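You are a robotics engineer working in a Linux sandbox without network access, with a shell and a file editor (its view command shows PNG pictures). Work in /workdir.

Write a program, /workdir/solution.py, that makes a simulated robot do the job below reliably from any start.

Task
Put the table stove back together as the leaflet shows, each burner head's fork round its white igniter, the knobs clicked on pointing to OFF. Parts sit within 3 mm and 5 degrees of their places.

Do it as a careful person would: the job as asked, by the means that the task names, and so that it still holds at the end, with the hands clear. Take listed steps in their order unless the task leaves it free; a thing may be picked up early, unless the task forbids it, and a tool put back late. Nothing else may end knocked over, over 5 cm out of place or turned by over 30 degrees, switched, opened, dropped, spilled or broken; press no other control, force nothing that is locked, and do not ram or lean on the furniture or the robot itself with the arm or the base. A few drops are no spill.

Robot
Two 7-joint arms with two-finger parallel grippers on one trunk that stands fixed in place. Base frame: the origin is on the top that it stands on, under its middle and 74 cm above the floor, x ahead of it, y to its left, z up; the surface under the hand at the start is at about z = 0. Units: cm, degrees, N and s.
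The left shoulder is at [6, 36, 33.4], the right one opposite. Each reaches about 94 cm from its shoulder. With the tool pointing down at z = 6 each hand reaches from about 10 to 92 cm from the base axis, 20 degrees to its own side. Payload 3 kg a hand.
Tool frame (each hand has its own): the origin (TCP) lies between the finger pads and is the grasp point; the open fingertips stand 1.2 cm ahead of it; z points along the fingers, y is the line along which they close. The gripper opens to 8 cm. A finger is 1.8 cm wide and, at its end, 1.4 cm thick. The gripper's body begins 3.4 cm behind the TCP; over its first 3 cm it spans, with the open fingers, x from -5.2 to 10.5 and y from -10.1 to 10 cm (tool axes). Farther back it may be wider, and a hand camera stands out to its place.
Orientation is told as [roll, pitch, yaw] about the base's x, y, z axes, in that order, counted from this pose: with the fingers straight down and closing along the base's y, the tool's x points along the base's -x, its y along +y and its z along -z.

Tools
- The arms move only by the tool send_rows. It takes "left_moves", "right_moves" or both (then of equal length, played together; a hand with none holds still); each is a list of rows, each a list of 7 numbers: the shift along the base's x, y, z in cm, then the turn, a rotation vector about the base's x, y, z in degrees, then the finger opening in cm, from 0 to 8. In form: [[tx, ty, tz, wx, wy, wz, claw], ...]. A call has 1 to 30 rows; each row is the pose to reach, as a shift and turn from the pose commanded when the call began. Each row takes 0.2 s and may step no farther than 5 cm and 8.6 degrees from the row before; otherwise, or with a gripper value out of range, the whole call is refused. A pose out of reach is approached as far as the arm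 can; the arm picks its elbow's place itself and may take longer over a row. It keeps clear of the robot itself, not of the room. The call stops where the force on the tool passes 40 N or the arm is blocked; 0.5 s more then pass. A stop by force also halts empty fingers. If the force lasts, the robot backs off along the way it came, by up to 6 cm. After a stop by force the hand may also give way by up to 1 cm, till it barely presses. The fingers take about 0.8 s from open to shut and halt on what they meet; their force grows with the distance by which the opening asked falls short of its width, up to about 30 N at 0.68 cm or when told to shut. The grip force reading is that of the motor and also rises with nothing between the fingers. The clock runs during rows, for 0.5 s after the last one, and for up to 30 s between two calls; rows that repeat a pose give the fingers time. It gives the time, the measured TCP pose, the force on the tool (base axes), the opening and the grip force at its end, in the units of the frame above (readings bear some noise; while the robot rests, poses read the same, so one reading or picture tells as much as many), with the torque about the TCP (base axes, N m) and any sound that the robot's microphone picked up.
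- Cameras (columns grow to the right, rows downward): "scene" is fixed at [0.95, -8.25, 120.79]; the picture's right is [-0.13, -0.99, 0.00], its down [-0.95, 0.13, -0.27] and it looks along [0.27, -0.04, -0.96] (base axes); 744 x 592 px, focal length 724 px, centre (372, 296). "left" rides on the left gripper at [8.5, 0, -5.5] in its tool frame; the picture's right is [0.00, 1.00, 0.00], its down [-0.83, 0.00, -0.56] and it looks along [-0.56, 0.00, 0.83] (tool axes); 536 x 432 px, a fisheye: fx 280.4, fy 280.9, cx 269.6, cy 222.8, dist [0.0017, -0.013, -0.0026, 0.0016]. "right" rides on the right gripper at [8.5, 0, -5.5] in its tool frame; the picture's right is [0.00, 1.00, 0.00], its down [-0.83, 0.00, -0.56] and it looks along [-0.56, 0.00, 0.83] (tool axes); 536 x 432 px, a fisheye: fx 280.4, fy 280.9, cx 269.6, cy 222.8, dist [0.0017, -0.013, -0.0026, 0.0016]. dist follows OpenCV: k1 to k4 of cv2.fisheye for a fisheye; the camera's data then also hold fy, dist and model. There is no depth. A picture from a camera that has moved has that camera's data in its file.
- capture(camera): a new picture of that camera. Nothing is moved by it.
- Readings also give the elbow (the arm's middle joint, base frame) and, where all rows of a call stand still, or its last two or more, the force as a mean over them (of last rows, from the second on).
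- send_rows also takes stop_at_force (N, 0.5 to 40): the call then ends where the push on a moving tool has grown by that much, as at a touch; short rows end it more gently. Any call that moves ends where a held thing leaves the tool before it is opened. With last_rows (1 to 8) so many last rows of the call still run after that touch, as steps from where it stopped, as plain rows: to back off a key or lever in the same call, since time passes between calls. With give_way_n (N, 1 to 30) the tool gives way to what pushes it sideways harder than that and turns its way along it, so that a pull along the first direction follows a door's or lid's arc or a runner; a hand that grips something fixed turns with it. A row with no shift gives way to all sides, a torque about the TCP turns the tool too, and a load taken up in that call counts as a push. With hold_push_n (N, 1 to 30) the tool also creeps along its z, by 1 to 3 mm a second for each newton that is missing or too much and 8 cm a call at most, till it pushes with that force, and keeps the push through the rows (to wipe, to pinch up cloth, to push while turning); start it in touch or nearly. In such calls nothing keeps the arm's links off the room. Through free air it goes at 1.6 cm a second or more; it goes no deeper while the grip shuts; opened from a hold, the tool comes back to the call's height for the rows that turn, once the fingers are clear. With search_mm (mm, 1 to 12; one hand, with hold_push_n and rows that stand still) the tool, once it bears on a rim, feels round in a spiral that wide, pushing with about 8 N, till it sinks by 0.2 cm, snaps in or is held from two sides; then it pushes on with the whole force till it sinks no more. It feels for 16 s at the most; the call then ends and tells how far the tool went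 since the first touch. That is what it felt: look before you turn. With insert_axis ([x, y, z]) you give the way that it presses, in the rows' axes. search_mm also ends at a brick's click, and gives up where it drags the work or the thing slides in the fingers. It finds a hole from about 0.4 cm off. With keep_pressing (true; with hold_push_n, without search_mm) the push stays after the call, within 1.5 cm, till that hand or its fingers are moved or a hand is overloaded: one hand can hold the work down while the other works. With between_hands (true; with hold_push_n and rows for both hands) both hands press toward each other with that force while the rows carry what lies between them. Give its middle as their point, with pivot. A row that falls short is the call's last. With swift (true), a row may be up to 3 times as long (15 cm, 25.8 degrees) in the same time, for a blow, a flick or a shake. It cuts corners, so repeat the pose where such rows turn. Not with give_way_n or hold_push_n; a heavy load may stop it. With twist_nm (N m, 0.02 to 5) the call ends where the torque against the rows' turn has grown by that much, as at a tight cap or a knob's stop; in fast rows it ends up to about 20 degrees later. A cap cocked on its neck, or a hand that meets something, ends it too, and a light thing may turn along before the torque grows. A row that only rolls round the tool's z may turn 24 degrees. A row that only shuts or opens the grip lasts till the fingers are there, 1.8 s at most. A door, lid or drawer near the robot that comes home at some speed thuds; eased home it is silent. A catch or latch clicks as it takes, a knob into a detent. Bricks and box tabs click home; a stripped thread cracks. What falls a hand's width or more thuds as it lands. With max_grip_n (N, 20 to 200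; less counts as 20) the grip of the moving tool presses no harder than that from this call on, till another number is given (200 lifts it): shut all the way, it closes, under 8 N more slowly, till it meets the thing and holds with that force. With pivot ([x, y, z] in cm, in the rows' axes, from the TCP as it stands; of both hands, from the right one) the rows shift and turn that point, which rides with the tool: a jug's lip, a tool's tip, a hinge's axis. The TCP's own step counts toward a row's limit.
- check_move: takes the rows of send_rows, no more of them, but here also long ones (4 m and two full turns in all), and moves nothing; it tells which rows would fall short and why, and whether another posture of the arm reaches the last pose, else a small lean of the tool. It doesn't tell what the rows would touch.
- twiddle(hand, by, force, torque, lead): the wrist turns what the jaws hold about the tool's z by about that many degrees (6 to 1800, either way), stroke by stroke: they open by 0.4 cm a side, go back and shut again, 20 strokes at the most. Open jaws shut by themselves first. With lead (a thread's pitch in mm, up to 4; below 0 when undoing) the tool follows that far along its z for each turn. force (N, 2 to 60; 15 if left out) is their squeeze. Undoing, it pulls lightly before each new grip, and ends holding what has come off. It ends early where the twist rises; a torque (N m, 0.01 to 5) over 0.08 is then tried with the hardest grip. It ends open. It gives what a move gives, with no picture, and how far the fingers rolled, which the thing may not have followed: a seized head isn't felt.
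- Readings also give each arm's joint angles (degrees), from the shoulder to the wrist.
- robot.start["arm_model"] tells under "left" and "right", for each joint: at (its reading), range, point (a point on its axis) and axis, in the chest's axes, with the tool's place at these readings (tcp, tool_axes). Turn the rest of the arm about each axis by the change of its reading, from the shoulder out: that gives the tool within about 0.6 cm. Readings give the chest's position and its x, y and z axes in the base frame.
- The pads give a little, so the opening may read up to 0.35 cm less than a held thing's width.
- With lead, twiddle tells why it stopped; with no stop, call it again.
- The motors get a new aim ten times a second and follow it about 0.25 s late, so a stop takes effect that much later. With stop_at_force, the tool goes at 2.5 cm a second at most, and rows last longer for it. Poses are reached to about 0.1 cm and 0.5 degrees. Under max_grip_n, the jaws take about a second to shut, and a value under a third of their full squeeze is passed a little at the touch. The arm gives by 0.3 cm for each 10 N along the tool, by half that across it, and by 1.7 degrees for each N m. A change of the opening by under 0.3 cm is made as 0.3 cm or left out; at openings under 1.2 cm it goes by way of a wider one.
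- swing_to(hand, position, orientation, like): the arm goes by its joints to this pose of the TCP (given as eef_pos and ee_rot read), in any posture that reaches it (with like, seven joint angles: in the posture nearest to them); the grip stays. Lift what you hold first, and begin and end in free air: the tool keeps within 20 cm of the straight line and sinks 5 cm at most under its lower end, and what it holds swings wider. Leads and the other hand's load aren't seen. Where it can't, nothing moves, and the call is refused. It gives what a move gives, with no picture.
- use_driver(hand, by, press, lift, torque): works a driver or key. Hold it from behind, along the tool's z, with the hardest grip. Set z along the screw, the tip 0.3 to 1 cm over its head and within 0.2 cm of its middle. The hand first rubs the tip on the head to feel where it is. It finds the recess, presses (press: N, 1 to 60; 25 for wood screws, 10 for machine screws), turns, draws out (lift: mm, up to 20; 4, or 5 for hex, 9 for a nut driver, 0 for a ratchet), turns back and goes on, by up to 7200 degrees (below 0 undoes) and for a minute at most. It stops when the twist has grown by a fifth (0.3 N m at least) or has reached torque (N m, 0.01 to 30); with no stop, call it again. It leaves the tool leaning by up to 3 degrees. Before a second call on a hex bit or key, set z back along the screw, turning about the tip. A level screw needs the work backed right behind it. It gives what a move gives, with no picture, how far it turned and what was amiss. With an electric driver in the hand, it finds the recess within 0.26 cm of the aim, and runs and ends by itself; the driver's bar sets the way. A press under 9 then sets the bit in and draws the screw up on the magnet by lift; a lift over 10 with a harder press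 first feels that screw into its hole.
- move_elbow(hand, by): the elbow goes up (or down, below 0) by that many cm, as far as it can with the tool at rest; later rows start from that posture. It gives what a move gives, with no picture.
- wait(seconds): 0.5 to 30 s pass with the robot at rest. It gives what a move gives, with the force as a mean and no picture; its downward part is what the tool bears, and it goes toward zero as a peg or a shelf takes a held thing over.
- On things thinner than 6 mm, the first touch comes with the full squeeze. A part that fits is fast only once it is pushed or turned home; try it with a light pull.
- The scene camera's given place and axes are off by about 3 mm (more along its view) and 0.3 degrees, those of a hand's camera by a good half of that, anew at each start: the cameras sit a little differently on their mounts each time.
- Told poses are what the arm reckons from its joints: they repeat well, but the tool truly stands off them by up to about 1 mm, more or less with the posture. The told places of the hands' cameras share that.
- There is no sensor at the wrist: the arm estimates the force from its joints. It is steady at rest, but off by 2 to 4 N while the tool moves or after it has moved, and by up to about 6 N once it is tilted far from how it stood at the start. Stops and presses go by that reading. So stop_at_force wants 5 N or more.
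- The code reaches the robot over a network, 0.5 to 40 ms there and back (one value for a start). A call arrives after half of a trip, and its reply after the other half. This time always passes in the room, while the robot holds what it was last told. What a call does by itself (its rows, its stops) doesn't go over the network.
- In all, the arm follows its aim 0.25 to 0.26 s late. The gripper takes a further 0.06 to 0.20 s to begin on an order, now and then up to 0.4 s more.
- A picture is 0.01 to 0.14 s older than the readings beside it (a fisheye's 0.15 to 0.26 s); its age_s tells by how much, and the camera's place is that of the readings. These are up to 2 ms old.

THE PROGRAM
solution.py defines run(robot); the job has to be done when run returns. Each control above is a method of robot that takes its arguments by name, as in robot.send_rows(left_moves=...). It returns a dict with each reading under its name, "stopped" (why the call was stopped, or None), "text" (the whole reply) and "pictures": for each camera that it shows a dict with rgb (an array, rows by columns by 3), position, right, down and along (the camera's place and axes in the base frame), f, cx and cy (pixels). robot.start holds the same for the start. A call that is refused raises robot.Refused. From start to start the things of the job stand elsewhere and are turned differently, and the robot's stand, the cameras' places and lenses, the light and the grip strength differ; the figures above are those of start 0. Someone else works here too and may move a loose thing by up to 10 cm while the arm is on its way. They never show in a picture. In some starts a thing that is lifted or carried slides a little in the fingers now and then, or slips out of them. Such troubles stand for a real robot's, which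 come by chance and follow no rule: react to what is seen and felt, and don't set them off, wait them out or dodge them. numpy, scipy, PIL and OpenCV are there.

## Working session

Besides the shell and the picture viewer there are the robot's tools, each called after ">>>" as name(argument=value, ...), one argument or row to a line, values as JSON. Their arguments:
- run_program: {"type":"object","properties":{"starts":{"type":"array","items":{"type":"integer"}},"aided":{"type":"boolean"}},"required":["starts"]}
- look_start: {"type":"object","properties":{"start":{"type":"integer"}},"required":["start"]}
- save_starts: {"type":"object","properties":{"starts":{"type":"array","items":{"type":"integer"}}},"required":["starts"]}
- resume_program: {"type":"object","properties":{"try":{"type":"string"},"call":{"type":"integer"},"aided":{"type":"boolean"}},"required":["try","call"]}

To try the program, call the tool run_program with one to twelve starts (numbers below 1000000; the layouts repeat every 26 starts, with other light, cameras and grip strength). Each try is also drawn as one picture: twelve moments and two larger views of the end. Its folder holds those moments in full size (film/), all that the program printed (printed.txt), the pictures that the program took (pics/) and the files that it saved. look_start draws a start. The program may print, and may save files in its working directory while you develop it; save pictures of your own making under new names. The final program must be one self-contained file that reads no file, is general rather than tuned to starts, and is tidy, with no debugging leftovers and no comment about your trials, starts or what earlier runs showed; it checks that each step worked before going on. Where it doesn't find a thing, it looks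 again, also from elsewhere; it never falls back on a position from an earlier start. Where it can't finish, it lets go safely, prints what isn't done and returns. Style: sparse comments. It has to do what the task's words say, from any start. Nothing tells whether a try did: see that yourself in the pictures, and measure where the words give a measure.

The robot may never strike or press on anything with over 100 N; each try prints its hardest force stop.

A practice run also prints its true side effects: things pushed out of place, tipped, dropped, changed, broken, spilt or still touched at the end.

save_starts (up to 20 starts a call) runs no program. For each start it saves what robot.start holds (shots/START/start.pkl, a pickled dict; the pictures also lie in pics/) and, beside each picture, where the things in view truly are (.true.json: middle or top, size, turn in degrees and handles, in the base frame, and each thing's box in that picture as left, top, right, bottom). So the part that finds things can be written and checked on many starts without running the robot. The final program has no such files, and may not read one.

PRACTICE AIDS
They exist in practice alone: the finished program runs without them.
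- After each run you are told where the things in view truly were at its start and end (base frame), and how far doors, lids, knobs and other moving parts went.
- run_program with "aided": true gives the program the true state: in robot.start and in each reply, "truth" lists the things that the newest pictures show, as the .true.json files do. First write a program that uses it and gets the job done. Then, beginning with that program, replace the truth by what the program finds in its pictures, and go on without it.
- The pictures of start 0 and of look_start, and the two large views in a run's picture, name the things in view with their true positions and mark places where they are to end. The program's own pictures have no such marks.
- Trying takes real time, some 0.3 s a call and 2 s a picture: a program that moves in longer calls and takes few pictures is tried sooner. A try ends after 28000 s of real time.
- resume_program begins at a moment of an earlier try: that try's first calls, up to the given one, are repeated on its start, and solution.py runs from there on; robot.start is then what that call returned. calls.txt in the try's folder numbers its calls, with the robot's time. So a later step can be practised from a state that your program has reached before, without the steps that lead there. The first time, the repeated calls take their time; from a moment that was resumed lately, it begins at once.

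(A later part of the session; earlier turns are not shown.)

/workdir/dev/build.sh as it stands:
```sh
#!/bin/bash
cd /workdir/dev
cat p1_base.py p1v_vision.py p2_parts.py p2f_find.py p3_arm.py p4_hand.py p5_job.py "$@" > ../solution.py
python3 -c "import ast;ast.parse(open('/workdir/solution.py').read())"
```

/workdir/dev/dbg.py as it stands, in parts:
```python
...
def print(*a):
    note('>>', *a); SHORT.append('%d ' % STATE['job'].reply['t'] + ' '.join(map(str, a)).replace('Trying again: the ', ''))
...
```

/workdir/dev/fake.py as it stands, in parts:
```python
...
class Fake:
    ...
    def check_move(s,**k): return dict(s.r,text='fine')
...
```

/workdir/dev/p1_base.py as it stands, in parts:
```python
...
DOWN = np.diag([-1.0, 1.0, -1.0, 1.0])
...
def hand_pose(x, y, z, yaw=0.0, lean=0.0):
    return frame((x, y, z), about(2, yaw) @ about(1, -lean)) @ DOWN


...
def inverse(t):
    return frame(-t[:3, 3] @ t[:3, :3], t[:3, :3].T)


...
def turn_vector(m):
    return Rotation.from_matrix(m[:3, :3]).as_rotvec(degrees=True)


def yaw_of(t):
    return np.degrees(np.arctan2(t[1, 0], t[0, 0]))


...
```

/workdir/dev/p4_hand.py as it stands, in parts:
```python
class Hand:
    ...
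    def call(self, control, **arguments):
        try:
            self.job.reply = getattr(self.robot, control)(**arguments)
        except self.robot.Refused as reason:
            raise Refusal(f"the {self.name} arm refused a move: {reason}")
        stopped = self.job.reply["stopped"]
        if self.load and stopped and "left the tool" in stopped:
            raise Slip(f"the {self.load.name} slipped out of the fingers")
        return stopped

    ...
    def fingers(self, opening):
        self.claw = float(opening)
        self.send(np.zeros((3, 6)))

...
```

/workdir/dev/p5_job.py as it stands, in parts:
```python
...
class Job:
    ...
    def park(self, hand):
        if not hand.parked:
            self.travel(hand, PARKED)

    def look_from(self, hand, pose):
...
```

>>> run_program(
  starts=[72,55,67,73,76,63,69,57,65,71,59,70],
  aided=true,
)

```text
start 72: the program ran to its end; ended at 745 s after 311 calls; force stops 0; side effects: none; picture: runs/016_start72/film.png
truly, at the start (base frame, cm): table stove middle [34.7, 7.5, 4.0], turned -92.0 degrees; large drip pan middle [21.7, 41.4, 0.7], turned 161.0 degrees; large flame crown middle [14.4, -7.3, 0.6], turned 168.0 degrees; large burner cap middle [55.8, 49.1, 0.7], turned -177.0 degrees; large pan support middle [42.2, 37.0, 2.6], turned -94.0 degrees; small drip pan middle [21.4, -25.3, 0.7], turned -174.0 degrees; small burner head middle [24.6, -40.1, 0.9], turned 105.0 degrees; small flame crown middle [17.0, 24.0, 0.6], turned 17.0 degrees; small burner cap middle [36.0, -34.1, 0.7], turned 162.0 degrees; small pan support middle [38.7, -21.4, 2.6], turned 174.0 degrees; coffee pot ring middle [17.1, 3.1, 0.6], turned 159.0 degrees; gas knob middle [17.1, 15.6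, 1.4], turned 71.0 degrees; gas knob middle [6.3, 10.8, 1.4], turned 97.0 degrees; leaflet middle [60.1, 3.3, 13.3], turned -88.0 degrees
truly, at the end (base frame, cm): table stove middle [34.7, 7.5, 4.0], turned -92.0 degrees; large drip pan middle [36.3, 17.1, 6.7], turned -92.0 degrees; large burner head middle [36.9, 17.0, 7.2], turned -92.0 degrees; large flame crown middle [36.2, 17.1, 8.2], turned 121.0 degrees; large burner cap middle [55.8, 49.1, 0.7], turned -177.0 degrees; large pan support middle [42.2, 37.0, 2.6], turned -94.0 degrees; small drip pan middle [35.6, -3.0, 6.7], turned -92.0 degrees; small burner head middle [36.2, -2.9, 7.2], turned -91.0 degrees; small flame crown middle [17.0, 24.0, 0.6], turned 17.0 degrees; small burner cap middle [36.0, -34.1, 0.7], turned 162.0 degrees; small pan support middle [38.7, -21.4, 2.6], turned 174.0 degrees; coffee pot ring middle [17.1, 3.1, 0.6], turned 159.0 degrees; gas knob middle [17.1, 15.6, 1.4], turned 71.0 degrees; gas knob middle [6.3, 10.8, 1.4], turned 97.0 degrees
99 large drip pan is no longer where it was. | refused | refused | 397 right arm was stopped on its way. | refused | 433 right arm was stopped on its way. | refused | 482 fingers did not get down to the small flame crown. | refused | 523 fingers did not get down to the small flame crown. | refused | 567 right arm was stopped on its way. | refused | 602 right arm was stopped on its way. | refused | 651 fingers did not get down to the small flame crown. | refused | 692 fingers did not get down to the small flame crown. | refused | 737 right arm was stopped on its way. | 739 Stopping: the small flame crown could not be fitted. | 744 Not done: small flame crown, large burner cap, small burner cap, large pan support, small pan support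, coffee pot ring, gas knob, gas knob.

start 55: the program ran to its end; ended at 762 s after 474 calls; force stops 0; side effects: none; picture: runs/016_start55/film.png
truly, at the start (base frame, cm): table stove middle [41.7, -8.0, 4.0], turned -90.0 degrees; large drip pan middle [12.6, 10.8, 0.7], turned 171.0 degrees; large burner head middle [27.1, 32.3, 0.9], turned -178.0 degrees; large flame crown middle [16.9, -26.1, 0.6], turned 66.0 degrees; large burner cap middle [26.9, 17.9, 0.7], turned 110.0 degrees; large pan support middle [48.5, 22.0, 2.6], turned -92.0 degrees; small drip pan middle [30.7, -39.8, 0.7], turned 11.0 degrees; small burner head middle [16.6, -43.4, 0.9], turned 19.0 degrees; small flame crown middle [14.1, -9.9, 0.6], turned 18.0 degrees; small burner cap middle [37.6, -58.5, 0.7], turned -72.0 degrees; small pan support middle [57.7, -37.7, 2.6], turned 87.0 degrees; coffee pot ring middle [24.1, -12.9, 0.6], turned -87.0 degrees; gas knob middle [25.0, -26.4, 1.4], turned -161.0 degrees; gas knob middle [41.9, -33.6, 1.4], turned -11.0 degrees; leaflet middle [67.4, -8.0, 13.3], turned -90.0 degrees
truly, at the end (base frame, cm): table stove middle [41.7, -8.0, 4.0], turned -90.0 degrees; large drip pan middle [43.1, 1.7, 6.7], turned -89.0 degrees; large burner head middle [43.7, 1.7, 7.2], turned -90.0 degrees; large flame crown middle [43.1, 1.7, 8.2], turned 97.0 degrees; large burner cap middle [43.1, 1.8, 8.9], turned 95.0 degrees; large pan support middle [43.0, 1.7, 8.6], turned 180.0 degrees; small drip pan middle [42.9, -18.3, 6.7], turned -90.0 degrees; small burner head middle [43.6, -18.3, 7.2], turned -91.0 degrees; small flame crown middle [42.9, -18.2, 8.2], turned 20.0 degrees; small burner cap middle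 [43.0, -18.2, 8.9], turned -12.0 degrees; small pan support middle [43.1, -18.3, 8.6], turned 90.0 degrees; coffee pot ring middle [43.0, -18.3, 11.1], turned -74.0 degrees; gas knob middle [33.0, -11.6, 7.5], turned -89.0 degrees; gas knob middle [33.0, -4.4, 7.5], turned -91.0 degrees
refused | 273 fingers did not get down to the large flame crown. | refused | 303 fingers did not get down to the large flame crown. | 338 fingers did not get down to the large flame crown. | 418 small flame crown is no longer where it was. | 762 The stove is together.

start 67: the program ran to its end; ended at 623 s after 406 calls; force stops 0; side effects: none; picture: runs/016_start67/film.png
truly, at the start (base frame, cm): table stove middle [43.8, 3.0, 4.0], turned -89.0 degrees; large drip pan middle [29.4, 37.4, 0.7], turned 58.0 degrees; large burner head middle [52.6, 51.5, 0.9], turned -112.0 degrees; large flame crown middle [18.7, -10.5, 0.6], turned 57.0 degrees; large burner cap middle [34.4, 53.9, 0.7], turned 116.0 degrees; large pan support middle [55.3, 36.8, 2.6], turned -175.0 degrees; small drip pan middle [35.0, -32.6, 0.7], turned -176.0 degrees; small burner head middle [20.2, -51.2, 0.9], turned 115.0 degrees; small flame crown middle [7.7, 20.6, 0.6], turned 149.0 degrees; small burner cap middle [45.9, -41.2, 0.7], turned 32.0 degrees; small pan support middle [52.4, -27.5, 2.6], turned -95.0 degrees; coffee pot ring middle [21.0, 9.2, 0.6], turned -48.0 degrees; gas knob middle [13.2, 8.5, 1.4], turned -5.0 degrees; gas knob middle [26.1, -22.0, 1.4], turned -54.0 degrees; leaflet middle [67.4, 2.0, 13.3], turned -90.0 degrees
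truly, at the end (base frame, cm): table stove middle [43.8, 3.0, 4.0], turned -89.0 degrees; large drip pan middle [44.9, 12.8, 6.7], turned -89.0 degrees; large burner head middle [45.6, 12.7, 7.2], turned -90.0 degrees; large flame crown middle [44.9, 12.7, 8.2], turned 148.0 degrees; large burner cap middle [44.9, 12.7, 8.9], turned 41.0 degrees; large pan support middle [44.9, 12.7, 8.6], turned 90.0 degrees; small drip pan middle [45.2, -7.3, 6.7], turned -88.0 degrees; small burner head middle [45.8, -7.2, 7.2], turned -90.0 degrees; small flame crown middle [45.2, -7.2, 8.2], turned -135.0 degrees; small burner cap middle [45.2, -7.3, 8.9], turned 2.0 degrees; small pan support middle [45.2, -7.3, 8.6], turned 1.0 degrees; coffee pot ring middle [45.2, -7.3, 11.1], turned -93.0 degrees; gas knob middle [35.1, -0.7, 7.5], turned -89.0 degrees; gas knob middle [35.0, 6.5, 7.5], turned -91.0 degrees
622 The stove is together.

start 73: the program ran to its end; ended at 684 s after 470 calls; force stops 0; side effects: none; picture: runs/016_start73/film.png
truly, at the start (base frame, cm): table stove middle [43.6, -16.6, 4.0], turned -88.0 degrees; large drip pan middle [20.1, 10.5, 0.7], turned 144.0 degrees; large burner head middle [42.2, 33.6, 0.9], turned -9.0 degrees; large flame crown middle [24.9, -26.3, 0.6], turned -65.0 degrees; large burner cap middle [34.4, 11.3, 0.7], turned -173.0 degrees; large pan support middle [47.0, 13.8, 2.6], turned -90.0 degrees; small drip pan middle [38.2, -50.7, 0.7], turned -179.0 degrees; small burner head middle [45.1, -69.6, 0.9], turned 128.0 degrees; small flame crown middle [21.9, -7.6, 0.6], turned -143.0 degrees; small burner cap middle [46.7, -62.2, 0.7], turned -98.0 degrees; small pan support middle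 [54.7, -48.1, 2.6], turned -5.0 degrees; coffee pot ring middle [12.4, -8.9, 0.6], turned 117.0 degrees; gas knob middle [32.6, -40.5, 1.4], turned 65.0 degrees; gas knob middle [17.5, -41.2, 1.4], turned -66.0 degrees; leaflet middle [67.6, -16.8, 13.3], turned -90.0 degrees
truly, at the end (base frame, cm): table stove middle [43.6, -16.6, 4.0], turned -88.0 degrees; large drip pan middle [44.6, -6.8, 6.7], turned -88.0 degrees; large burner head middle [45.2, -6.8, 7.2], turned -89.0 degrees; large flame crown middle [44.5, -6.9, 8.2], turned -18.0 degrees; large burner cap middle [44.5, -6.9, 8.9], turned 173.0 degrees; large pan support middle [44.6, -6.8, 8.6], turned 2.0 degrees; small drip pan middle [45.2, -26.9, 6.7], turned -89.0 degrees; small burner head middle [45.8, -26.9, 7.2], turned -88.0 degrees; small flame crown middle [45.1, -26.9, 8.2], turned -126.0 degrees; small burner cap middle [45.1, -26.9, 8.9], turned -51.0 degrees; small pan support middle [45.2, -26.8, 8.6], turned 1.0 degrees; coffee pot ring middle [45.2, -26.8, 11.1], turned 134.0 degrees; gas knob middle [34.9, -20.4, 7.5], turned -87.0 degrees; gas knob middle [34.7, -13.2, 7.5], turned -88.0 degrees
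528 gas knob has to be taken another way. | 593 gas knob is out of reach. | 621 gas knob has to be taken another way. | 683 The stove is together.

start 76: the program ran to its end; ended at 811 s after 503 calls; force stops 0; side effects: none; picture: runs/016_start76/film.png
truly, at the start (base frame, cm): table stove middle [40.9, -20.5, 4.0], turned -93.0 degrees; large drip pan middle [15.6, 17.1, 0.7], turned 0.0 degrees; large burner head middle [51.3, 26.0, 0.9], turned -138.0 degrees; large flame crown middle [21.3, -63.0, 0.6], turned 126.0 degrees; large burner cap middle [60.9, 23.6, 0.7], turned 83.0 degrees; large pan support middle [47.4, 10.9, 2.6], turned -91.0 degrees; small drip pan middle [33.0, -50.5, 0.7], turned -176.0 degrees; small burner head middle [40.9, -71.8, 0.9], turned -141.0 degrees; small flame crown middle [20.2, -20.1, 0.6], turned -126.0 degrees; small burner cap middle [36.5, -62.7, 0.7], turned 52.0 degrees; small pan support middle [53.6, -51.0, 2.6], turned -65.0 degrees; coffee pot ring middle [22.9, 0.0, 0.6], turned 77.0 degrees; gas knob middle [32.3, 6.1, 1.4], turned 117.0 degrees; gas knob middle [23.0, -35.5, 1.4], turned 146.0 degrees; leaflet middle [66.6, -17.8, 13.3], turned -89.0 degrees
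truly, at the end (base frame, cm): table stove middle [40.9, -20.5, 4.0], turned -93.0 degrees; large drip pan middle [42.7, -10.9, 6.7], turned -93.0 degrees; large burner head middle [43.4, -11.0, 7.2], turned -93.0 degrees; large flame crown middle [42.8, -10.9, 8.2], turned 17.0 degrees; large burner cap middle [42.8, -10.9, 8.9], turned 35.0 degrees; large pan support middle [42.8, -10.9, 8.6], turned 87.0 degrees; small drip pan middle [41.5, -30.8, 6.7], turned -93.0 degrees; small burner head middle [42.1, -30.9, 7.2], turned -94.0 degrees; small flame crown middle [41.4, -30.9, 8.2], turned -100.0 degrees; small burner cap middle [41.4, -30.9, 8.9], turned 63.0 degrees; small pan support middle [41.6, -30.9, 8.6], turned -94.0 degrees; coffee pot ring middle [41.6, -30.9, 11.1], turned -31.0 degrees; gas knob middle [32.4, -16.4, 7.5], turned -95.0 degrees; gas knob middle [23.0, -35.5, 1.4], turned 146.0 degrees
refused | 596 left arm was stopped on its way. | refused | 607 left arm was stopped on its way. | refused | refused | 634 fingers did not get down to the gas knob. | refused | 660 left arm was stopped on its way. | refused | refused | 687 fingers did not get down to the gas knob. | refused | 715 left arm was stopped on its way. | refused | refused | 742 fingers did not get down to the gas knob. | refused | 769 left arm was stopped on its way. | refused | refused | 798 fingers did not get down to the gas knob. | 802 Stopping: the gas knob could not be fitted. | 811 Not done: gas knob.

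start 63: the program ran to its end; ended at 653 s after 455 calls; force stops 0; side effects: none; picture: runs/016_start63/film.png
truly, at the start (base frame, cm): table stove middle [42.2, 1.3, 4.0], turned -96.0 degrees; large drip pan middle [22.1, 42.5, 0.7], turned 152.0 degrees; large flame crown middle [13.1, -16.6, 0.6], turned 173.0 degrees; large burner cap middle [49.4, 48.1, 0.7], turned 91.0 degrees; large pan support middle [47.6, 32.9, 2.6], turned -86.0 degrees; small drip pan middle [22.5, -27.9, 0.7], turned -80.0 degrees; small burner head middle [30.1, -45.4, 0.9], turned 3.0 degrees; small flame crown middle [28.4, 28.5, 0.6], turned -171.0 degrees; small burner cap middle [33.4, -31.9, 0.7], turned -10.0 degrees; small pan support middle [48.0, -30.9, 2.6], turned -97.0 degrees; coffee pot ring middle [21.8, -8.5, 0.6], turned 72.0 degrees; gas knob middle [12.4, 0.0, 1.4], turned 163.0 degrees; gas knob middle [12.7, -9.2, 1.4], turned 78.0 degrees; leaflet middle [67.6, -0.4, 13.3], turned -90.0 degrees
truly, at the end (base frame, cm): table stove middle [42.1, 1.3, 4.0], turned -96.0 degrees; large drip pan middle [44.4, 10.8, 6.7], turned -96.0 degrees; large burner head middle [45.1, 10.7, 7.2], turned -96.0 degrees; large flame crown middle [44.6, 10.8, 8.2], turned -164.0 degrees; large burner cap middle [44.6, 10.8, 8.9], turned 69.0 degrees; large pan support middle [44.5, 10.9, 8.6], turned -96.0 degrees; small drip pan middle [42.2, -9.1, 6.7], turned -96.0 degrees; small burner head middle [42.9, -9.1, 7.2], turned -95.0 degrees; small flame crown middle [42.2, -9.0, 8.2], turned 138.0 degrees; small burner cap middle [42.2, -9.1, 8.9], turned -2.0 degrees; small pan support middle [42.3, -9.1, 8.6], turned -6.0 degrees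; coffee pot ring middle [42.3, -9.0, 11.1], turned 67.0 degrees; gas knob middle [33.1, -1.3, 7.5], turned -97.0 degrees; gas knob middle [33.8, 5.8, 7.5], turned -96.0 degrees
214 large burner head does not go home. | 653 The stove is together.

start 69: the program ran to its end; ended at 654 s after 433 calls; force stops 0; side effects: none; picture: runs/016_start69/film.png
truly, at the start (base frame, cm): table stove middle [43.8, 1.2, 4.0], turned -89.0 degrees; large drip pan middle [22.9, 33.4, 0.7], turned 23.0 degrees; large burner head middle [25.4, 48.2, 0.9], turned -26.0 degrees; large flame crown middle [24.4, -11.2, 0.6], turned -62.0 degrees; large burner cap middle [58.6, 54.2, 0.7], turned -83.0 degrees; large pan support middle [49.3, 38.8, 2.6], turned -67.0 degrees; small drip pan middle [18.3, -27.1, 0.7], turned -2.0 degrees; small burner head middle [30.8, -28.7, 0.9], turned 32.0 degrees; small flame crown middle [23.4, 10.4, 0.6], turned 108.0 degrees; small burner cap middle [53.5, -49.7, 0.7], turned -127.0 degrees; small pan support middle [44.9, -34.1, 2.6], turned -39.0 degrees; coffee pot ring middle [12.3, 7.4, 0.6], turned 155.0 degrees; gas knob middle [12.4, 16.4, 1.4], turned 74.0 degrees; gas knob middle [12.0, -4.5, 1.4], turned -57.0 degrees; leaflet middle [67.5, 1.4, 13.3], turned -90.0 degrees
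truly, at the end (base frame, cm): table stove middle [43.8, 1.2, 4.0], turned -89.0 degrees; large drip pan middle [45.0, 11.0, 6.7], turned -89.0 degrees; large burner head middle [45.6, 10.9, 7.2], turned -90.0 degrees; large flame crown middle [45.0, 10.9, 8.2], turned -2.0 degrees; large burner cap middle [44.9, 10.9, 8.9], turned -128.0 degrees; large pan support middle [45.1, 10.8, 8.6], turned -179.0 degrees; small drip pan middle [45.3, -9.0, 6.7], turned -89.0 degrees; small burner head middle [45.9, -9.1, 7.2], turned -89.0 degrees; small flame crown middle [45.2, -9.1, 8.2], turned 93.0 degrees; small burner cap middle [45.2, -9.0, 8.9], turned -114.0 degrees; small pan support middle [45.2, -9.1, 8.6], turned -179.0 degrees; coffee pot ring middle [45.3, -9.2, 11.1], turned 20.0 degrees; gas knob middle [35.0, 4.7, 7.5], turned -90.0 degrees; gas knob middle [35.1, -2.5, 7.5], turned -91.0 degrees
562 gas knob is out of reach. | 599 gas knob has to be taken another way. | 653 The stove is together.

start 57: the program ran to its end; ended at 703 s after 470 calls; force stops 0; side effects: none; picture: runs/016_start57/film.png
truly, at the start (base frame, cm): table stove middle [43.6, 2.6, 4.0], turned -90.0 degrees; large drip pan middle [21.0, 33.7, 0.7], turned -158.0 degrees; large burner head middle [16.8, 49.9, 0.9], turned 90.0 degrees; large flame crown middle [25.2, -20.2, 0.6], turned 157.0 degrees; large burner cap middle [35.6, 46.5, 0.7], turned 165.0 degrees; large pan support middle [43.6, 32.2, 2.6], turned -99.0 degrees; small drip pan middle [22.0, -34.2, 0.7], turned 61.0 degrees; small burner head middle [21.3, -48.0, 0.9], turned 53.0 degrees; small flame crown middle [22.8, -5.3, 0.6], turned 53.0 degrees; small burner cap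 middle [47.1, -50.1, 0.7], turned 161.0 degrees; small pan support middle [46.1, -28.5, 2.6], turned -101.0 degrees; coffee pot ring middle [24.3, 7.9, 0.6], turned -139.0 degrees; gas knob middle [20.2, 20.6, 1.4], turned -91.0 degrees; gas knob middle [25.5, -11.6, 1.4], turned -180.0 degrees; leaflet middle [67.4, 2.0, 13.3], turned -90.0 degrees
truly, at the end (base frame, cm): table stove middle [43.6, 2.6, 4.0], turned -90.0 degrees; large drip pan middle [44.9, 12.3, 6.7], turned -90.0 degrees; large burner head middle [45.5, 12.2, 7.2], turned -90.0 degrees; large flame crown middle [44.9, 12.3, 8.2], turned -112.0 degrees; large burner cap middle [44.9, 12.3, 8.9], turned 165.0 degrees; large pan support middle [44.9, 12.3, 8.6], turned 0.0 degrees; small drip pan middle [44.9, -7.7, 6.7], turned -90.0 degrees; small burner head middle [45.6, -7.8, 7.2], turned -90.0 degrees; small flame crown middle [44.9, -7.8, 8.2], turned 70.0 degrees; small burner cap middle [44.8, -7.8, 8.9], turned -169.0 degrees; small pan support middle [44.9, -7.7, 8.6], turned 0.0 degrees; coffee pot ring middle [44.9, -7.9, 11.1], turned -154.0 degrees; gas knob middle [34.9, 6.1, 7.5], turned -90.0 degrees; gas knob middle [34.9, -1.1, 7.5], turned -88.0 degrees
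99 large drip pan hangs askew. | 282 small burner head has to be taken another way. | 522 small pan support is no longer where it was. | 702 The stove is together.

start 65: the program ran to its end; ended at 674 s after 454 calls; force stops 0; side effects: none; picture: runs/016_start65/film.png
truly, at the start (base frame, cm): table stove middle [43.4, -6.6, 4.0], turned -87.0 degrees; large drip pan middle [15.5, 18.9, 0.7], turned -62.0 degrees; large burner head middle [27.3, 40.6, 0.9], turned -96.0 degrees; large flame crown middle [13.8, -8.9, 0.6], turned -104.0 degrees; large burner cap middle [53.1, 42.2, 0.7], turned -18.0 degrees; large pan support middle [43.5, 24.0, 2.6], turned -97.0 degrees; small drip pan middle [27.3, -33.2, 0.7], turned -1.0 degrees; small burner head middle [20.4, -46.3, 0.9], turned -176.0 degrees; small flame crown middle [22.4, 5.2, 0.6], turned -173.0 degrees; small burner cap middle [54.9, -49.6, 0.7], turned -112.0 degrees; small pan support middle [42.9, -38.7, 2.6], turned -169.0 degrees; coffee pot ring middle [22.3, -12.8, 0.6], turned -1.0 degrees; gas knob middle [15.4, 1.3, 1.4], turned -140.0 degrees; gas knob middle [25.2, -21.2, 1.4], turned -170.0 degrees; leaflet middle [67.4, -8.0, 13.3], turned -90.0 degrees
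truly, at the end (base frame, cm): table stove middle [43.4, -6.6, 4.0], turned -87.0 degrees; large drip pan middle [44.1, 3.2, 6.7], turned -87.0 degrees; large burner head middle [44.8, 3.3, 7.2], turned -88.0 degrees; large flame crown middle [44.1, 3.3, 8.2], turned 4.0 degrees; large burner cap middle [44.2, 3.3, 8.9], turned -91.0 degrees; large pan support middle [44.1, 3.2, 8.6], turned -87.0 degrees; small drip pan middle [45.2, -16.8, 6.7], turned -86.0 degrees; small burner head middle [45.8, -16.8, 7.2], turned -87.0 degrees; small flame crown middle [45.2, -16.9, 8.2], turned -95.0 degrees; small burner cap middle [45.2, -17.0, 8.9], turned -64.0 degrees; small pan support middle [45.2, -16.8, 8.6], turned -87.0 degrees; coffee pot ring middle [45.2, -16.9, 11.1], turned 31.0 degrees; gas knob middle [34.4, -3.4, 7.5], turned -88.0 degrees; gas knob middle [34.8, -10.6, 7.5], turned -88.0 degrees
refused | refused | 411 large pan support is no longer where it was. | 581 gas knob has to be taken another way. | 673 The stove is together.

start 71: the program ran to its end; ended at 738 s after 484 calls; force stops 0; side effects: none; picture: runs/016_start71/film.png
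truly, at the start (base frame, cm): table stove middle [43.2, -8.2, 4.0], turned -88.0 degrees; large drip pan middle [31.0, 24.0, 0.7], turned -167.0 degrees; large burner head middle [25.8, 38.4, 0.9], turned -60.0 degrees; large flame crown middle [23.8, -3.0, 0.6], turned -100.0 degrees; large burner cap middle [43.6, 41.8, 0.7], turned 8.0 degrees; large pan support middle [55.6, 22.6, 2.6], turned -87.0 degrees; small drip pan middle [26.8, -40.0, 0.7], turned 149.0 degrees; small burner head middle [12.9, -48.9, 0.9], turned 28.0 degrees; small flame crown middle [16.9, -21.8, 0.6], turned 133.0 degrees; small burner cap middle [38.6, -48.7, 0.7], turned 109.0 degrees; small pan support middle [52.6, -38.9, 2.6], turned 154.0 degrees; coffee pot ring middle [8.2, -16.4, 0.6], turned -168.0 degrees; gas knob middle [23.2, 7.3, 1.4], turned 1.0 degrees; leaflet middle [67.4, -8.0, 13.3], turned -90.0 degrees
truly, at the end (base frame, cm): table stove middle [43.2, -8.2, 4.0], turned -88.0 degrees; large drip pan middle [44.2, 1.6, 6.7], turned -87.0 degrees; large burner head middle [44.8, 1.6, 7.2], turned -89.0 degrees; large flame crown middle [44.2, 1.6, 8.2], turned -84.0 degrees; large burner cap middle [44.2, 1.6, 8.9], turned -95.0 degrees; large pan support middle [44.2, 1.6, 8.6], turned -88.0 degrees; small drip pan middle [44.9, -18.3, 6.7], turned -88.0 degrees; small burner head middle [45.5, -18.4, 7.2], turned -88.0 degrees; small flame crown middle [44.8, -18.3, 8.2], turned 135.0 degrees; small burner cap middle [44.8, -18.3, 8.9], turned 171.0 degrees; small pan support middle [45.0, -18.4, 8.6], turned -88.0 degrees; coffee pot ring middle [45.0, -18.5, 11.1], turned 165.0 degrees; gas knob middle [34.6, -12.1, 7.5], turned -89.0 degrees;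 gas knob middle [34.4, -4.9, 7.5], turned -89.0 degrees
145 small drip pan slipped out of the fingers. | 659 gas knob is no longer where it was. | 737 The stove is together.

start 59: the program ran to its end; ended at 736 s after 513 calls; force stops 0; side effects: none; picture: runs/016_start59/film.png
truly, at the start (base frame, cm): table stove middle [44.0, 3.5, 4.0], turned -90.0 degrees; large drip pan middle [21.7, 37.6, 0.7], turned 55.0 degrees; large burner head middle [42.8, 50.8, 0.9], turned 126.0 degrees; large flame crown middle [23.0, -3.3, 0.6], turned 4.0 degrees; large burner cap middle [64.3, 39.9, 0.7], turned 170.0 degrees; large pan support middle [46.5, 32.5, 2.6], turned -90.0 degrees; small drip pan middle [20.4, -30.9, 0.7], turned 145.0 degrees; small burner head middle [30.7, -46.6, 0.9], turned 109.0 degrees; small flame crown middle [25.3, 8.7, 0.6], turned 82.0 degrees; small burner cap middle [46.4, -46.9, 0.7], turned 17.0 degrees; small pan support middle [51.4, -32.9, 2.6], turned 11.0 degrees; coffee pot ring middle [10.4, 1.3, 0.6], turned 89.0 degrees; gas knob middle [18.8, 20.9, 1.4], turned 18.0 degrees; gas knob middle [23.0, -11.8, 1.4], turned 177.0 degrees; leaflet middle [67.4, 2.0, 13.3], turned -90.0 degrees
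truly, at the end (base frame, cm): table stove middle [44.0, 3.5, 4.0], turned -90.0 degrees; large drip pan middle [45.3, 13.2, 6.7], turned -90.0 degrees; large burner head middle [45.9, 13.1, 7.2], turned -90.0 degrees; large flame crown middle [45.2, 13.1, 8.2], turned -26.0 degrees; large burner cap middle [45.2, 13.1, 8.9], turned 125.0 degrees; large pan support middle [45.4, 13.2, 8.6], turned -90.0 degrees; small drip pan middle [45.4, -6.9, 6.7], turned -90.0 degrees; small burner head middle [46.0, -6.8, 7.2], turned -89.0 degrees; small flame crown middle [45.3, -6.8, 8.2], turned 36.0 degrees; small burner cap middle [45.3, -6.9, 8.9], turned 18.0 degrees; small pan support middle [45.3, -6.8, 8.6], turned 0.0 degrees; coffee pot ring middle [45.5, -6.9, 11.1], turned 58.0 degrees; gas knob middle [35.3, -0.2, 7.5], turned -90.0 degrees; gas knob middle [35.3, 7.0, 7.5], turned -90.0 degrees
333 large burner cap is no longer where it was. | 491 large pan support slipped out of the fingers. | 735 The stove is together.

start 70: the program ran to its end; ended at 780 s after 500 calls; force stops 0; side effects: none; picture: runs/016_start70/film.png
truly, at the start (base frame, cm): table stove middle [43.0, -0.3, 4.0], turned -92.0 degrees; large drip pan middle [25.6, 31.3, 0.7], turned -150.0 degrees; large burner head middle [42.6, 49.4, 0.9], turned 73.0 degrees; large flame crown middle [13.3, -19.3, 0.6], turned -60.0 degrees; large burner cap middle [18.9, 46.7, 0.7], turned -92.0 degrees; large pan support middle [46.9, 34.7, 2.6], turned -99.0 degrees; small drip pan middle [38.4, -33.8, 0.7], turned 83.0 degrees; small burner head middle [42.0, -50.3, 0.9], turned -86.0 degrees; small flame crown middle [25.8, 16.9, 0.6], turned 175.0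 degrees; small burner cap middle [22.2, -18.9, 0.7], turned -128.0 degrees; small pan support middle [56.2, -30.6, 2.6], turned -72.0 degrees; coffee pot ring middle [22.2, 8.8, 0.6], turned 5.0 degrees; gas knob middle [14.1, 12.6, 1.4], turned -98.0 degrees; gas knob middle [9.1, 0.7, 1.4], turned -106.0 degrees; leaflet middle [67.4, 2.0, 13.3], turned -90.0 degrees
truly, at the end (base frame, cm): table stove middle [43.0, -0.3, 4.0], turned -92.0 degrees; large drip pan middle [44.6, 9.4, 6.7], turned -92.0 degrees; large burner head middle [45.2, 9.3, 7.2], turned -92.0 degrees; large flame crown middle [44.6, 9.4, 8.2], turned -1.0 degrees; large burner cap middle [44.6, 9.4, 8.9], turned -19.0 degrees; large pan support middle [44.5, 9.4, 8.6], turned -92.0 degrees; small drip pan middle [43.9, -10.5, 6.7], turned -92.0 degrees; small burner head middle [44.7, -10.6, 7.2], turned -91.0 degrees; small flame crown middle [44.1, -10.6, 8.2], turned 143.0 degrees; small burner cap middle [44.0, -10.5, 8.9], turned -100.0 degrees; small pan support middle [44.0, -10.6, 8.6], turned -2.0 degrees; coffee pot ring middle [44.1, -10.6, 11.1], turned -42.0 degrees; gas knob middle [34.4, 3.6, 7.5], turned -93.0 degrees; gas knob middle [34.2, -3.6, 7.5], turned -91.0 degrees
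243 small burner head is no longer where it was. | 322 small burner head does not show in the fingers. | refused | refused | refused | 725 gas knob has to be taken another way. | 780 The stove is together.
```

```bash
cd /workdir/runs && for s in 72 76 55; do echo == $s; grep -E "REFUSED|out of reach|>>|PLAN (small flame|gas knob|large flame)" 016_start$s/trace.txt | sed -e 's/approached as far as the arm can//; s/refused a move: //' | cut -c1-250 | head -34; done
```

```text
== 72
  99.3 >> Trying again: the large drip pan is no longer where it was.
 171.3    REFUSED swing_to the left arm it found no way there; nothing moved [ -15.    9.   29.  154. -153.  -16.   81.] [-21.  -6.   3. 169. -46.   7. 123.]
 317.1 PLAN large flame crown [14.35 -7.31  0.  ] left 345 [0.   0.   0.12] -12 cpu 7.1
 358.9 PLAN small flame crown [17.04 23.99  0.  ] right 0 [0.   0.   0.12] -6 cpu 32.9
 396.4    REFUSED swing_to the right arm it found no way there; nothing moved [ 42.  31.  39. 112. -19.  45.  90.] [ 47.  45.  31. 110. -28.  35.  95.]
 397.8      send_rows right [17.2  23.96 11.11] F [-0.6, 0.7, 1.7] gap 5.74 | None | ["right hand out of reach, : row 3 (row 3: the arm would meet the robot's body; short by 2.1 cm and 0.0 degrees)"]
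 397.8 >> Trying again: the right arm was stopped on its way.
 399.1 PLAN small flame crown [17.04 23.99  0.  ] right 0 [0.   0.   0.12] -6 cpu 32.7
 432.1    REFUSED swing_to the right arm it found no way there; nothing moved [ 42.  31.  39. 112. -18.  45.  90.] [ 47.  45.  31. 110. -28.  35.  95.]
 433.4      send_rows right [17.17 23.99 11.22] F [-0.6, -0.1, 1.2] gap 5.74 | None | ["right hand out of reach, : row 3 (row 3: the arm would meet the robot's body; short by 2.2 cm and 0.0 degrees)"]
 433.4 >> Trying again: the right arm was stopped on its way.
 434.7 PLAN small flame crown [17.01 24.    0.  ] left 135 [0.   0.   0.12] -6 cpu 31.1
 478.2    REFUSED swing_to the left arm it found no way there; nothing moved [-14.   9. -17. 167. 151.  -4.  32.] [-14.  11. -19. 170. 160.   7.  33.]
 479.5      send_rows left [16.89 23.64  3.6 ] F [-0.6, 0.1, 1.0] gap 5.74 | None | ["left hand out of reach, : row 4 (row 4: the arm would meet the robot's body; short by 0.6 cm and 3.0 degrees)"]
 481.4      send_rows left [16.89 23.64  3.6 ] F [-0.7, 0.0, 1.0] gap 5.74 | None | ["left hand out of reach, : row 1 (row 1: the arm would meet the robot's body; short by 0.7 cm and 3.0 degrees)"]
 482.3      send_rows left [16.95 23.64  3.44] F [-0.5, 0.8, 0.4] gap 5.74 | None | ["left hand out of reach, : row 2 (row 2: the arm would meet the robot's body; short by 0.4 cm and 1.0 degrees)"]
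 482.3 >> Trying again: the fingers did not get down to the small flame crown.
 483.1      send_rows left [16.96 23.64  3.7 ] F [-0.2, 1.7, -2.0] gap 5.74 | None | ["left hand out of reach, : row 1 (row 1: the arm would meet the robot's body; short by 0.7 cm and 0.0 degrees)"]
 483.1 PLAN small flame crown [17.03 24.01  0.  ] left 135 [0.   0.   0.12] -6 cpu 38.4
 518.9    REFUSED swing_to the left arm it found no way there; nothing moved [-14.   9. -18. 167. 153.  -4.  26.] [-14.  11. -19. 170. 160.   7.  33.]
 520.2      send_rows left [16.92 23.74  3.56] F [-0.2, 0.7, 0.3] gap 5.74 | None | ["left hand out of reach, : row 4 (row 4: the arm would meet the robot's body; short by 0.5 cm and 3.0 degrees)"]
 522.1      send_rows left [16.98 23.76  3.47] F [0.2, 0.4, 0.0] gap 5.74 | None | ["left hand out of reach, : row 1 (row 1: the arm would meet the robot's body; short by 0.5 cm and 3.0 degrees)"]
 523.0      send_rows left [16.98 23.76  3.46] F [0.1, 0.5, -0.4] gap 5.74 | None | ["left hand out of reach, : row 2 (row 2: the arm would meet the robot's body; short by 0.6 cm and 1.0 degrees)"]
 523.0 >> Trying again: the fingers did not get down to the small flame crown.
 523.8      send_rows left [16.99 23.74  3.79] F [-0.2, 1.2, -2.1] gap 5.74 | None | ["left hand out of reach, : row 1 (row 1: the arm would meet the robot's body; short by 0.6 cm and 0.0 degrees)"]
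 523.8 PLAN small flame crown [17.02 24.02  0.  ] right 0 [0.   0.   0.12] -6 cpu 35.6
 565.6    REFUSED swing_to the right arm it found no way there; nothing moved [ 42.  31.  39. 112. -19.  46.  90.] [ 47.  45.  31. 110. -28.  35.  95.]
 567.0      send_rows right [17.15 23.97 11.21] F [-0.5, 0.4, 1.9] gap 5.74 | None | ["right hand out of reach, : row 3 (row 3: the arm would meet the robot's body; short by 2.2 cm and 0.0 degrees)"]
 567.0 >> Trying again: the right arm was stopped on its way.
 568.3 PLAN small flame crown [17.02 23.97  0.  ] right 0 [0.   0.   0.12] -6 cpu 31.5
 601.2    REFUSED swing_to the right arm it found no way there; nothing moved [ 42.  31.  38. 112. -18.  46.  90.] [ 47.  45.  31. 110. -28.  35.  95.]
 602.5      send_rows right [17.14 23.99 11.08] F [-1.2, -0.7, 0.8] gap 5.74 | None | ["right hand out of reach, : row 3 (row 3: the arm would meet the robot's body; short by 2.1 cm and 0.0 degrees)"]
 602.5 >> Trying again: the right arm was stopped on its way.
 604.0 PLAN small flame crown [17.03 23.96  0.  ] left 135 [0.   0.   0.12] -6 cpu 32.4
== 76
 271.1 PLAN large flame crown [ 21.09 -63.08   0.  ] right 255 [0.   0.   0.12] 0 cpu 1.1
 313.7 PLAN small flame crown [ 20.1 -20.2   0. ] left 0 [0.   0.   0.12] 0 cpu 3.4
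 542.0 PLAN gas knob [32.3   6.05  0.  ] right 0 [0. 0. 2.] 0 cpu 0.1
 579.6 PLAN gas knob [ 22.9  -35.58   0.  ] left 180 [0. 0. 2.] -12 cpu 4.9
 595.1    REFUSED swing_to the left arm it found no way there; nothing moved [-29.  64. -66.  85.  57.  60. 200.] [-32.  75. -60.  82.  64.  53. 203.]
 596.6      send_rows left [ 22.97 -35.37  11.52] F [0.0, -0.5, 2.5] gap 2.45 | None | ["left hand out of reach, : row 4 (row 4: the arm would meet the robot's body; short by 1.5 cm and 0.0 degrees)"]
 596.6 >> Trying again: the left arm was stopped on its way.
 597.9 PLAN gas knob [ 22.97 -35.5    0.  ] left 180 [0. 0. 2.] -12 cpu 5.2
 606.1    REFUSED swing_to the left arm it found no way there; nothing moved [-28.  65. -67.  85.  57.  61. 204.] [-33.  74. -59.  82.  62.  52. 203.]
 607.6      send_rows left [ 23.07 -35.39  10.92] F [0.5, 0.2, 1.0] gap 2.45 | None | ["left hand out of reach, : row 4 (row 4: the arm would meet the robot's body; short by 1.0 cm and 0.0 degrees)"]
 607.6 >> Trying again: the left arm was stopped on its way.
 609.1 PLAN gas knob [ 22.98 -35.5    0.  ] right 180 [0. 0. 2.] -12 cpu 4.4
 629.2    REFUSED swing_to the right arm it found no way there; nothing moved [  -2.    6.   19.  156.  160.  -29. -200.] [  10.   17.   18.  163.  136.  -16. -165.]
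 630.7    REFUSED swing_to the right arm it found no way there; nothing moved [   1.   12.   22.  160.  147.  -23. -181.] [  10.   17.   18.  163.  136.  -16. -165.]
 631.6      send_rows right [ 23.57 -35.5    5.83] F [0.4, 0.4, -0.4] gap 2.52 | None | ["right hand out of reach, : row 2 (row 2: the arm would meet the robot's body; short by 1.0 cm and 0.0 degrees)"]
 633.5      send_rows right [ 23.57 -35.5    5.8 ] F [0.8, 0.4, -0.2] gap 2.52 | None | ["right hand out of reach, : row 1 (row 1: the arm would meet the robot's body; short by 0.5 cm and 0.0 degrees)"]
 634.4      send_rows right [ 23.46 -35.45   5.7 ] F [0.2, 0.8, 0.4] gap 2.52 | None | ["right hand out of reach, : row 2 (row 2: the arm would meet the robot's body; short by 0.4 cm and 0.0 degrees)"]
 634.4 >> Trying again: the fingers did not get down to the gas knob.
 637.9      send_rows right [ 23.48 -35.45  14.27] F [-0.6, 0.3, -1.0] gap 2.52 | None | ['right hand out of reach, : row 10 (row 10: joint 6 at its end (1 is at the shoulder); short by 0.7 cm and 0.0 degrees)']
 637.9 PLAN gas knob [ 22.98 -35.47   0.  ] left 180 [0. 0. 2.] -12 cpu 4.4
 658.8    REFUSED swing_to the left arm it found no way there; nothing moved [-28.  65. -67.  85.  57.  60. 202.] [-32.  75. -60.  82.  64.  53. 201.]
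 660.3      send_rows left [ 23.07 -35.33  11.39] F [0.2, -0.6, 0.1] gap 2.45 | None | ["left hand out of reach, : row 4 (row 4: the arm would meet the robot's body; short by 1.4 cm and 0.0 degrees)"]
 660.3 >> Trying again: the left arm was stopped on its way.
 661.6 PLAN gas knob [ 22.99 -35.48   0.  ] right 180 [0. 0. 2.] -12 cpu 5.1
 682.4    REFUSED swing_to the right arm it found no way there; nothing moved [   1.    6.   16.  157.  160.  -28. -201.] [  10.   17.   18.  163.  136.  -16. -165.]
 684.0    REFUSED swing_to the right arm it found no way there; nothing moved [   4.   11.   19.  160.  147.  -22. -183.] [  10.   17.   18.  163.  136.  -16. -165.]
 684.9      send_rows right [ 23.56 -35.46   5.75] F [-0.7, 0.9, 0.2] gap 2.52 | None | ["right hand out of reach, : row 2 (row 2: the arm would meet the robot's body; short by 1.0 cm and 0.0 degrees)"]
 686.8      send_rows right [ 23.56 -35.47   5.77] F [-0.9, 0.8, 0.1] gap 2.52 | None | ["right hand out of reach, : row 1 (row 1: the arm would meet the robot's body; short by 0.5 cm and 0.0 degrees)"]
 687.7      send_rows right [ 23.56 -35.47   5.77] F [-0.7, 0.9, 0.2] gap 2.52 | None | ["right hand out of reach, : row 2 (row 2: the arm would meet the robot's body; short by 0.5 cm and 0.0 degrees)"]
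 687.7 >> Trying again: the fingers did not get down to the gas knob.
 691.2      send_rows right [ 23.56 -35.5   14.24] F [-1.0, 1.2, -0.4] gap 2.52 | None | ['right hand out of reach, : row 10 (row 10: joint 6 at its end (1 is at the shoulder); short by 0.7 cm and 0.0 degrees)']
 691.2 PLAN gas knob [ 22.96 -35.49   0.  ] left 180 [0. 0. 2.] -12 cpu 6.3
 713.8    REFUSED swing_to the left arm it found no way there; nothing moved [-28.  65. -67.  85.  57.  60. 201.] [-33.  74. -59.  82.  62.  52. 203.]
 715.1      send_rows left [ 23.06 -35.32  11.22] F [-0.5, 0.4, 1.4] gap 2.45 | None | ["left hand out of reach, : row 3 (row 3: the arm would meet the robot's body; short by 0.4 cm and 0.0 degrees)"]
== 55
 248.2 PLAN large flame crown [ 16.87 -26.2    0.  ] left 195 [0.   0.   0.12] 12 cpu 7.7
 267.3    REFUSED swing_to the left arm it found no way there; nothing moved [-40.  48. -39. 106.  38.  41.  72.] [-40.  51. -39. 106.  32.  36.  71.]
 273.2      send_rows left [ 17.05 -26.04   2.29] F [0.6, 2.8, 1.2] gap 7.04 | None | ["left hand out of reach, : row 5 (row 5: the arm would meet the robot's body; short by 0.5 cm and 0.0 degrees)"]
 273.2 >> Trying again: the fingers did not get down to the large flame crown.
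 276.4 PLAN large flame crown [ 16.86 -26.08   0.  ] left 240 [0.   0.   0.12] 12 cpu 11.8
 296.9    REFUSED swing_to the left arm it found no way there; nothing moved [-56.  37. -22. 116.  20.  28.  36.] [-56.  42. -22. 114.  17.  19.  33.]
 303.5      send_rows left [ 16.99 -25.93   2.29] F [-2.6, 0.5, 1.5] gap 7.04 | None | ["left hand out of reach, : row 5 (row 5: the arm would meet the robot's body; short by 0.6 cm and 0.0 degrees)"]
 303.5 >> Trying again: the fingers did not get down to the large flame crown.
 306.7 PLAN large flame crown [ 16.86 -26.09   0.  ] left 195 [0.   0.   0.12] 12 cpu 19.7
 338.7      send_rows left [ 17.02 -25.98   2.59] F [-0.3, 2.8, 1.2] gap 7.04 | None | ["left hand out of reach, : row 4 (row 4: the arm would meet the robot's body; short by 0.5 cm and 0.0 degrees)"]
 338.7 >> Trying again: the fingers did not get down to the large flame crown.
 341.8 PLAN large flame crown [ 16.88 -26.07   0.  ] right 90 [0.   0.   0.12] -46 cpu 24.6
 403.1 PLAN small flame crown [14.21 -9.93  0.  ] left 270 [0.   0.   0.12] 0 cpu 3.4
 418.6 >> Trying again: the small flame crown is no longer where it was.
 449.4 PLAN small flame crown [19.99 -6.64  0.  ] left 315 [0.   0.   0.12] 0 cpu 2.8
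 676.2 PLAN gas knob [ 41.76 -33.82   0.  ] left 0 [0.   0.   1.52] 0 cpu 0.5
 722.0 PLAN gas knob [ 24.91 -26.55   0.  ] left 0 [0. 0. 2.] 12 cpu 3.8
 762.1 >> The stove is together.
```

```bash
cd /workdir/dev; cat exp.py model.py; cat /tmp/c4.py | head -50
```

```text
def run(robot):
    job = Job.__new__(Job); job.robot = robot; job.reply = robot.start
    import types
    st = dict(robot.start); st.update(arm_model=MODEL, pictures=PICS)
    job.robot = types.SimpleNamespace(start=st, Refused=robot.Refused, swing_to=robot.swing_to, send_rows=robot.send_rows)
    h = Hand(job, "right")
    def sw(q):
        tool = h.arm.tool(q); turn = Rotation.from_matrix((tool @ DOWN)[:3, :3]).as_euler("xyz", degrees=True)
        try:
            h.call("swing_to", hand=h.name, position=tool[:3, 3].tolist(), orientation=turn.tolist(), like=(q * h.arm.sign).tolist())
            print('ok', q.round(), h.q.round(), tool[:3, 3].round(1)); return True
        except Refusal as e:
            print('NO', q.round(), tool[:3, 3].round(1)); return False
    a = h.q
    for b in ([-5., -2, -11, 167, -68, 0, -77], [14., 6, 12, 141, 0, 45, -173]):
        for q in np.linspace(a, b, 7)[1:]: sw(q)
        a = np.array(b)
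MODEL={'left': {'at': [36.43, 19.81, 4.81, 96.32, -1.84, 63.96, 41.77], 'range': [[-164.0, 164.0], [-99.0, 99.0], [-164.0, 164.0], [6.0, 174.0], [-164.0, 164.0], [-33.0, 179.0], [-209.0, 119.0]], 'point': [[6.0, 36.0, 0.0], [6.0, 36.0, 0.0], [14.62, 29.64, 29.73], [20.43, 24.49, 26.95], [49.04, -0.7, 17.49], [49.04, -0.7, 17.49], [55.6, -6.56, 6.79]], 'axis': [[0.0, 0.0, -1.0], [0.5939, 0.8046, 0.0], [-0.2726, 0.2012, -0.9408], [0.6552, 0.7549, -0.0284], [-0.6702, 0.5983, 0.4392], [0.6661, 0.7459, 0.0004], [-0.0001, -0.0004, 1.0]], 'slides': [False, False, False, False, False, False, False], 'tcp': [55.6, -6.55, -3.21], 'tool_axes': [[-1.0, -0.0001, -0.0001], [-0.0001, 1.0, 0.0004], [0.0001, 0.0004, -1.0]]}, 'right': {'at': [-27.2, -30.35, -0.12, 142.35, -0.06, 67.98, -27.25], 'range': [[-164.0, 164.0], [-99.0, 99.0], [-164.0, 164.0], [6.0, 174.0], [-164.0, 164.0], [-33.0, 179.0], [-209.0, 119.0]], 'point': [[6.0, -36.0, 0.0], [6.0, -36.0, 0.0], [-8.2, -28.7, 27.27], [-1.88, -31.97, 31.44], [32.51, -49.71, 24.7], [32.51, -49.71, 24.7], [40.33, -53.74, 14.01]], 'axis': [[0.0, 0.0, 1.0], [0.4571, 0.8894, 0.0], [-0.4494, 0.2309, 0.863], [0.4586, 0.8886, 0.001], [0.8241, -0.4249, -0.3746], [0.4583, 0.8888, 0.0], [0.0002, -0.0001, -1.0]], 'slides': [False, False, False, False, False, False, False], 'tcp': [40.34, -53.75, 4.01], 'tool_axes': [[-1.0, 0.0005, -0.0002], [0.0005, 1.0, -0.0001], [0.0002, -0.0001, -1.0]]}}
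PICS={'scene': {'position': [1.13, -15.54, 123.74], 'right': [0.1394, -0.9902, 0.0], 'down': [-0.972, -0.1368, -0.1912], 'along': [0.1893, 0.0266, -0.9816], 'f': 715.3, 'cx': 372.0, 'cy': 296.0, 'age_s': 0.038}, 'right': {'position': [31.83, -53.94, 43.04], 'right': [0.0006, 1.0, 0.0009], 'down': [0.8272, -0.001, 0.5619], 'along': [0.5619, 0.0004, -0.8272], 'f': 280.4, 'cx': 269.6, 'cy': 222.8, 'fy': 280.9, 'dist': [0.0017, -0.013, -0.0026, 0.0016], 'model': 'fisheye', 'age_s': 0.185}, 'left': {'position': [47.16, -6.48, 35.63], 'right': [-0.0002, 1.0, 0.0012], 'down': [0.8272, -0.0005, 0.5619], 'along': [0.5619, 0.0012, -0.8272], 'f': 280.4, 'cx': 269.6, 'cy': 222.8, 'fy': 280.9, 'dist': [0.0017, -0.013, -0.0026, 0.0016], 'model': 'fisheye', 'age_s': 0.203}}
exec(open('/tmp/c3.py').read().split("N=[B")[0])
import glob,re
def per(b,cx=6,h=12):
    return np.min([(np.hypot(np.hypot(b[:,0]-cx,b[:,1]-y),np.maximum(b[:,2]-h,0))-b[:,3]) for y in (36,-36)])
for f in sorted(glob.glob('/workdir/runs/01[34]_*/trace.txt')):
    T=open(f).read().split('\n')
    for i,l in enumerate(T):
        m=re.search(r'the (\w+) arm refused.*\[(.*?)\] \[(.*?)\]',l)
        if m and "robot's body" not in T[i+1]:
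            a,b=(np.array(m[k].split(),float) for k in (2,3)); left=m[1]=='left'; arm=j.hands[left].arm
            Q=np.linspace(a,b,30); d=[per(B((left,q,5))) for q in Q]; P=np.array([arm.tool(q)[:3,3] for q in Q])
            sp=j.space(j.hands[left]); cl=sp.clearances(Q)
            print(f[-12:-10],m[1][0],a,b,'foot %.1f %.1f min %.1f'%(d[0],d[-1],min(d)),'z %.0f %.0f [%.0f %.0f]'%(P[0,2],P[-1,2],P[:,2].min(),P[:,2].max()),cl.min(0)[:2], P[-1])
```

```bash
cd /workdir/dev && cat > exp.py <<'E'

import pickle, time
def run(robot):
    job = Job(robot)
    R, L = job.hands
    for h in job.hands: job.park(h)
    job.look_from(L, hand_pose(34, -16, 24, -60))
    L.fingers(5.7)
    rng = np.random.default_rng(1); out = []; t0 = time.time()
    now = L.pose; y0 = yaw_of(now @ DOWN)
    for k in range(40):
        yaw, lean, z, az = rng.uniform(-150, 150), rng.choice([0, 0, 12, -12, 24, -24, -40]), rng.uniform(1.5, 16), rng.uniform(-10, 100)
        poses = [hand_pose(6 + r * np.cos(np.radians(az)), -36 + r * np.sin(np.radians(az)), z, y0 + yaw, lean) for r in np.linspace(28, 8, 29)]
        rows = [[*map(float, np.concatenate([p[:3, 3] - now[:3, 3], turn_vector(p @ inverse(now))])), 5.7] for p in poses]
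        t = time.time()
        try: text = robot.check_move(left_moves=rows)['text']
        except robot.Refused as e: text = 'REFUSED ' + str(e)
        out.append((poses, text))
        if k < 5: print(round(time.time() - t, 1), text[:700])
    pickle.dump((out, L.q, R.q), open('chk.pkl', 'wb')); print(time.time() - t0)
E
./build.sh exp.py
```

```text
(no output)
```

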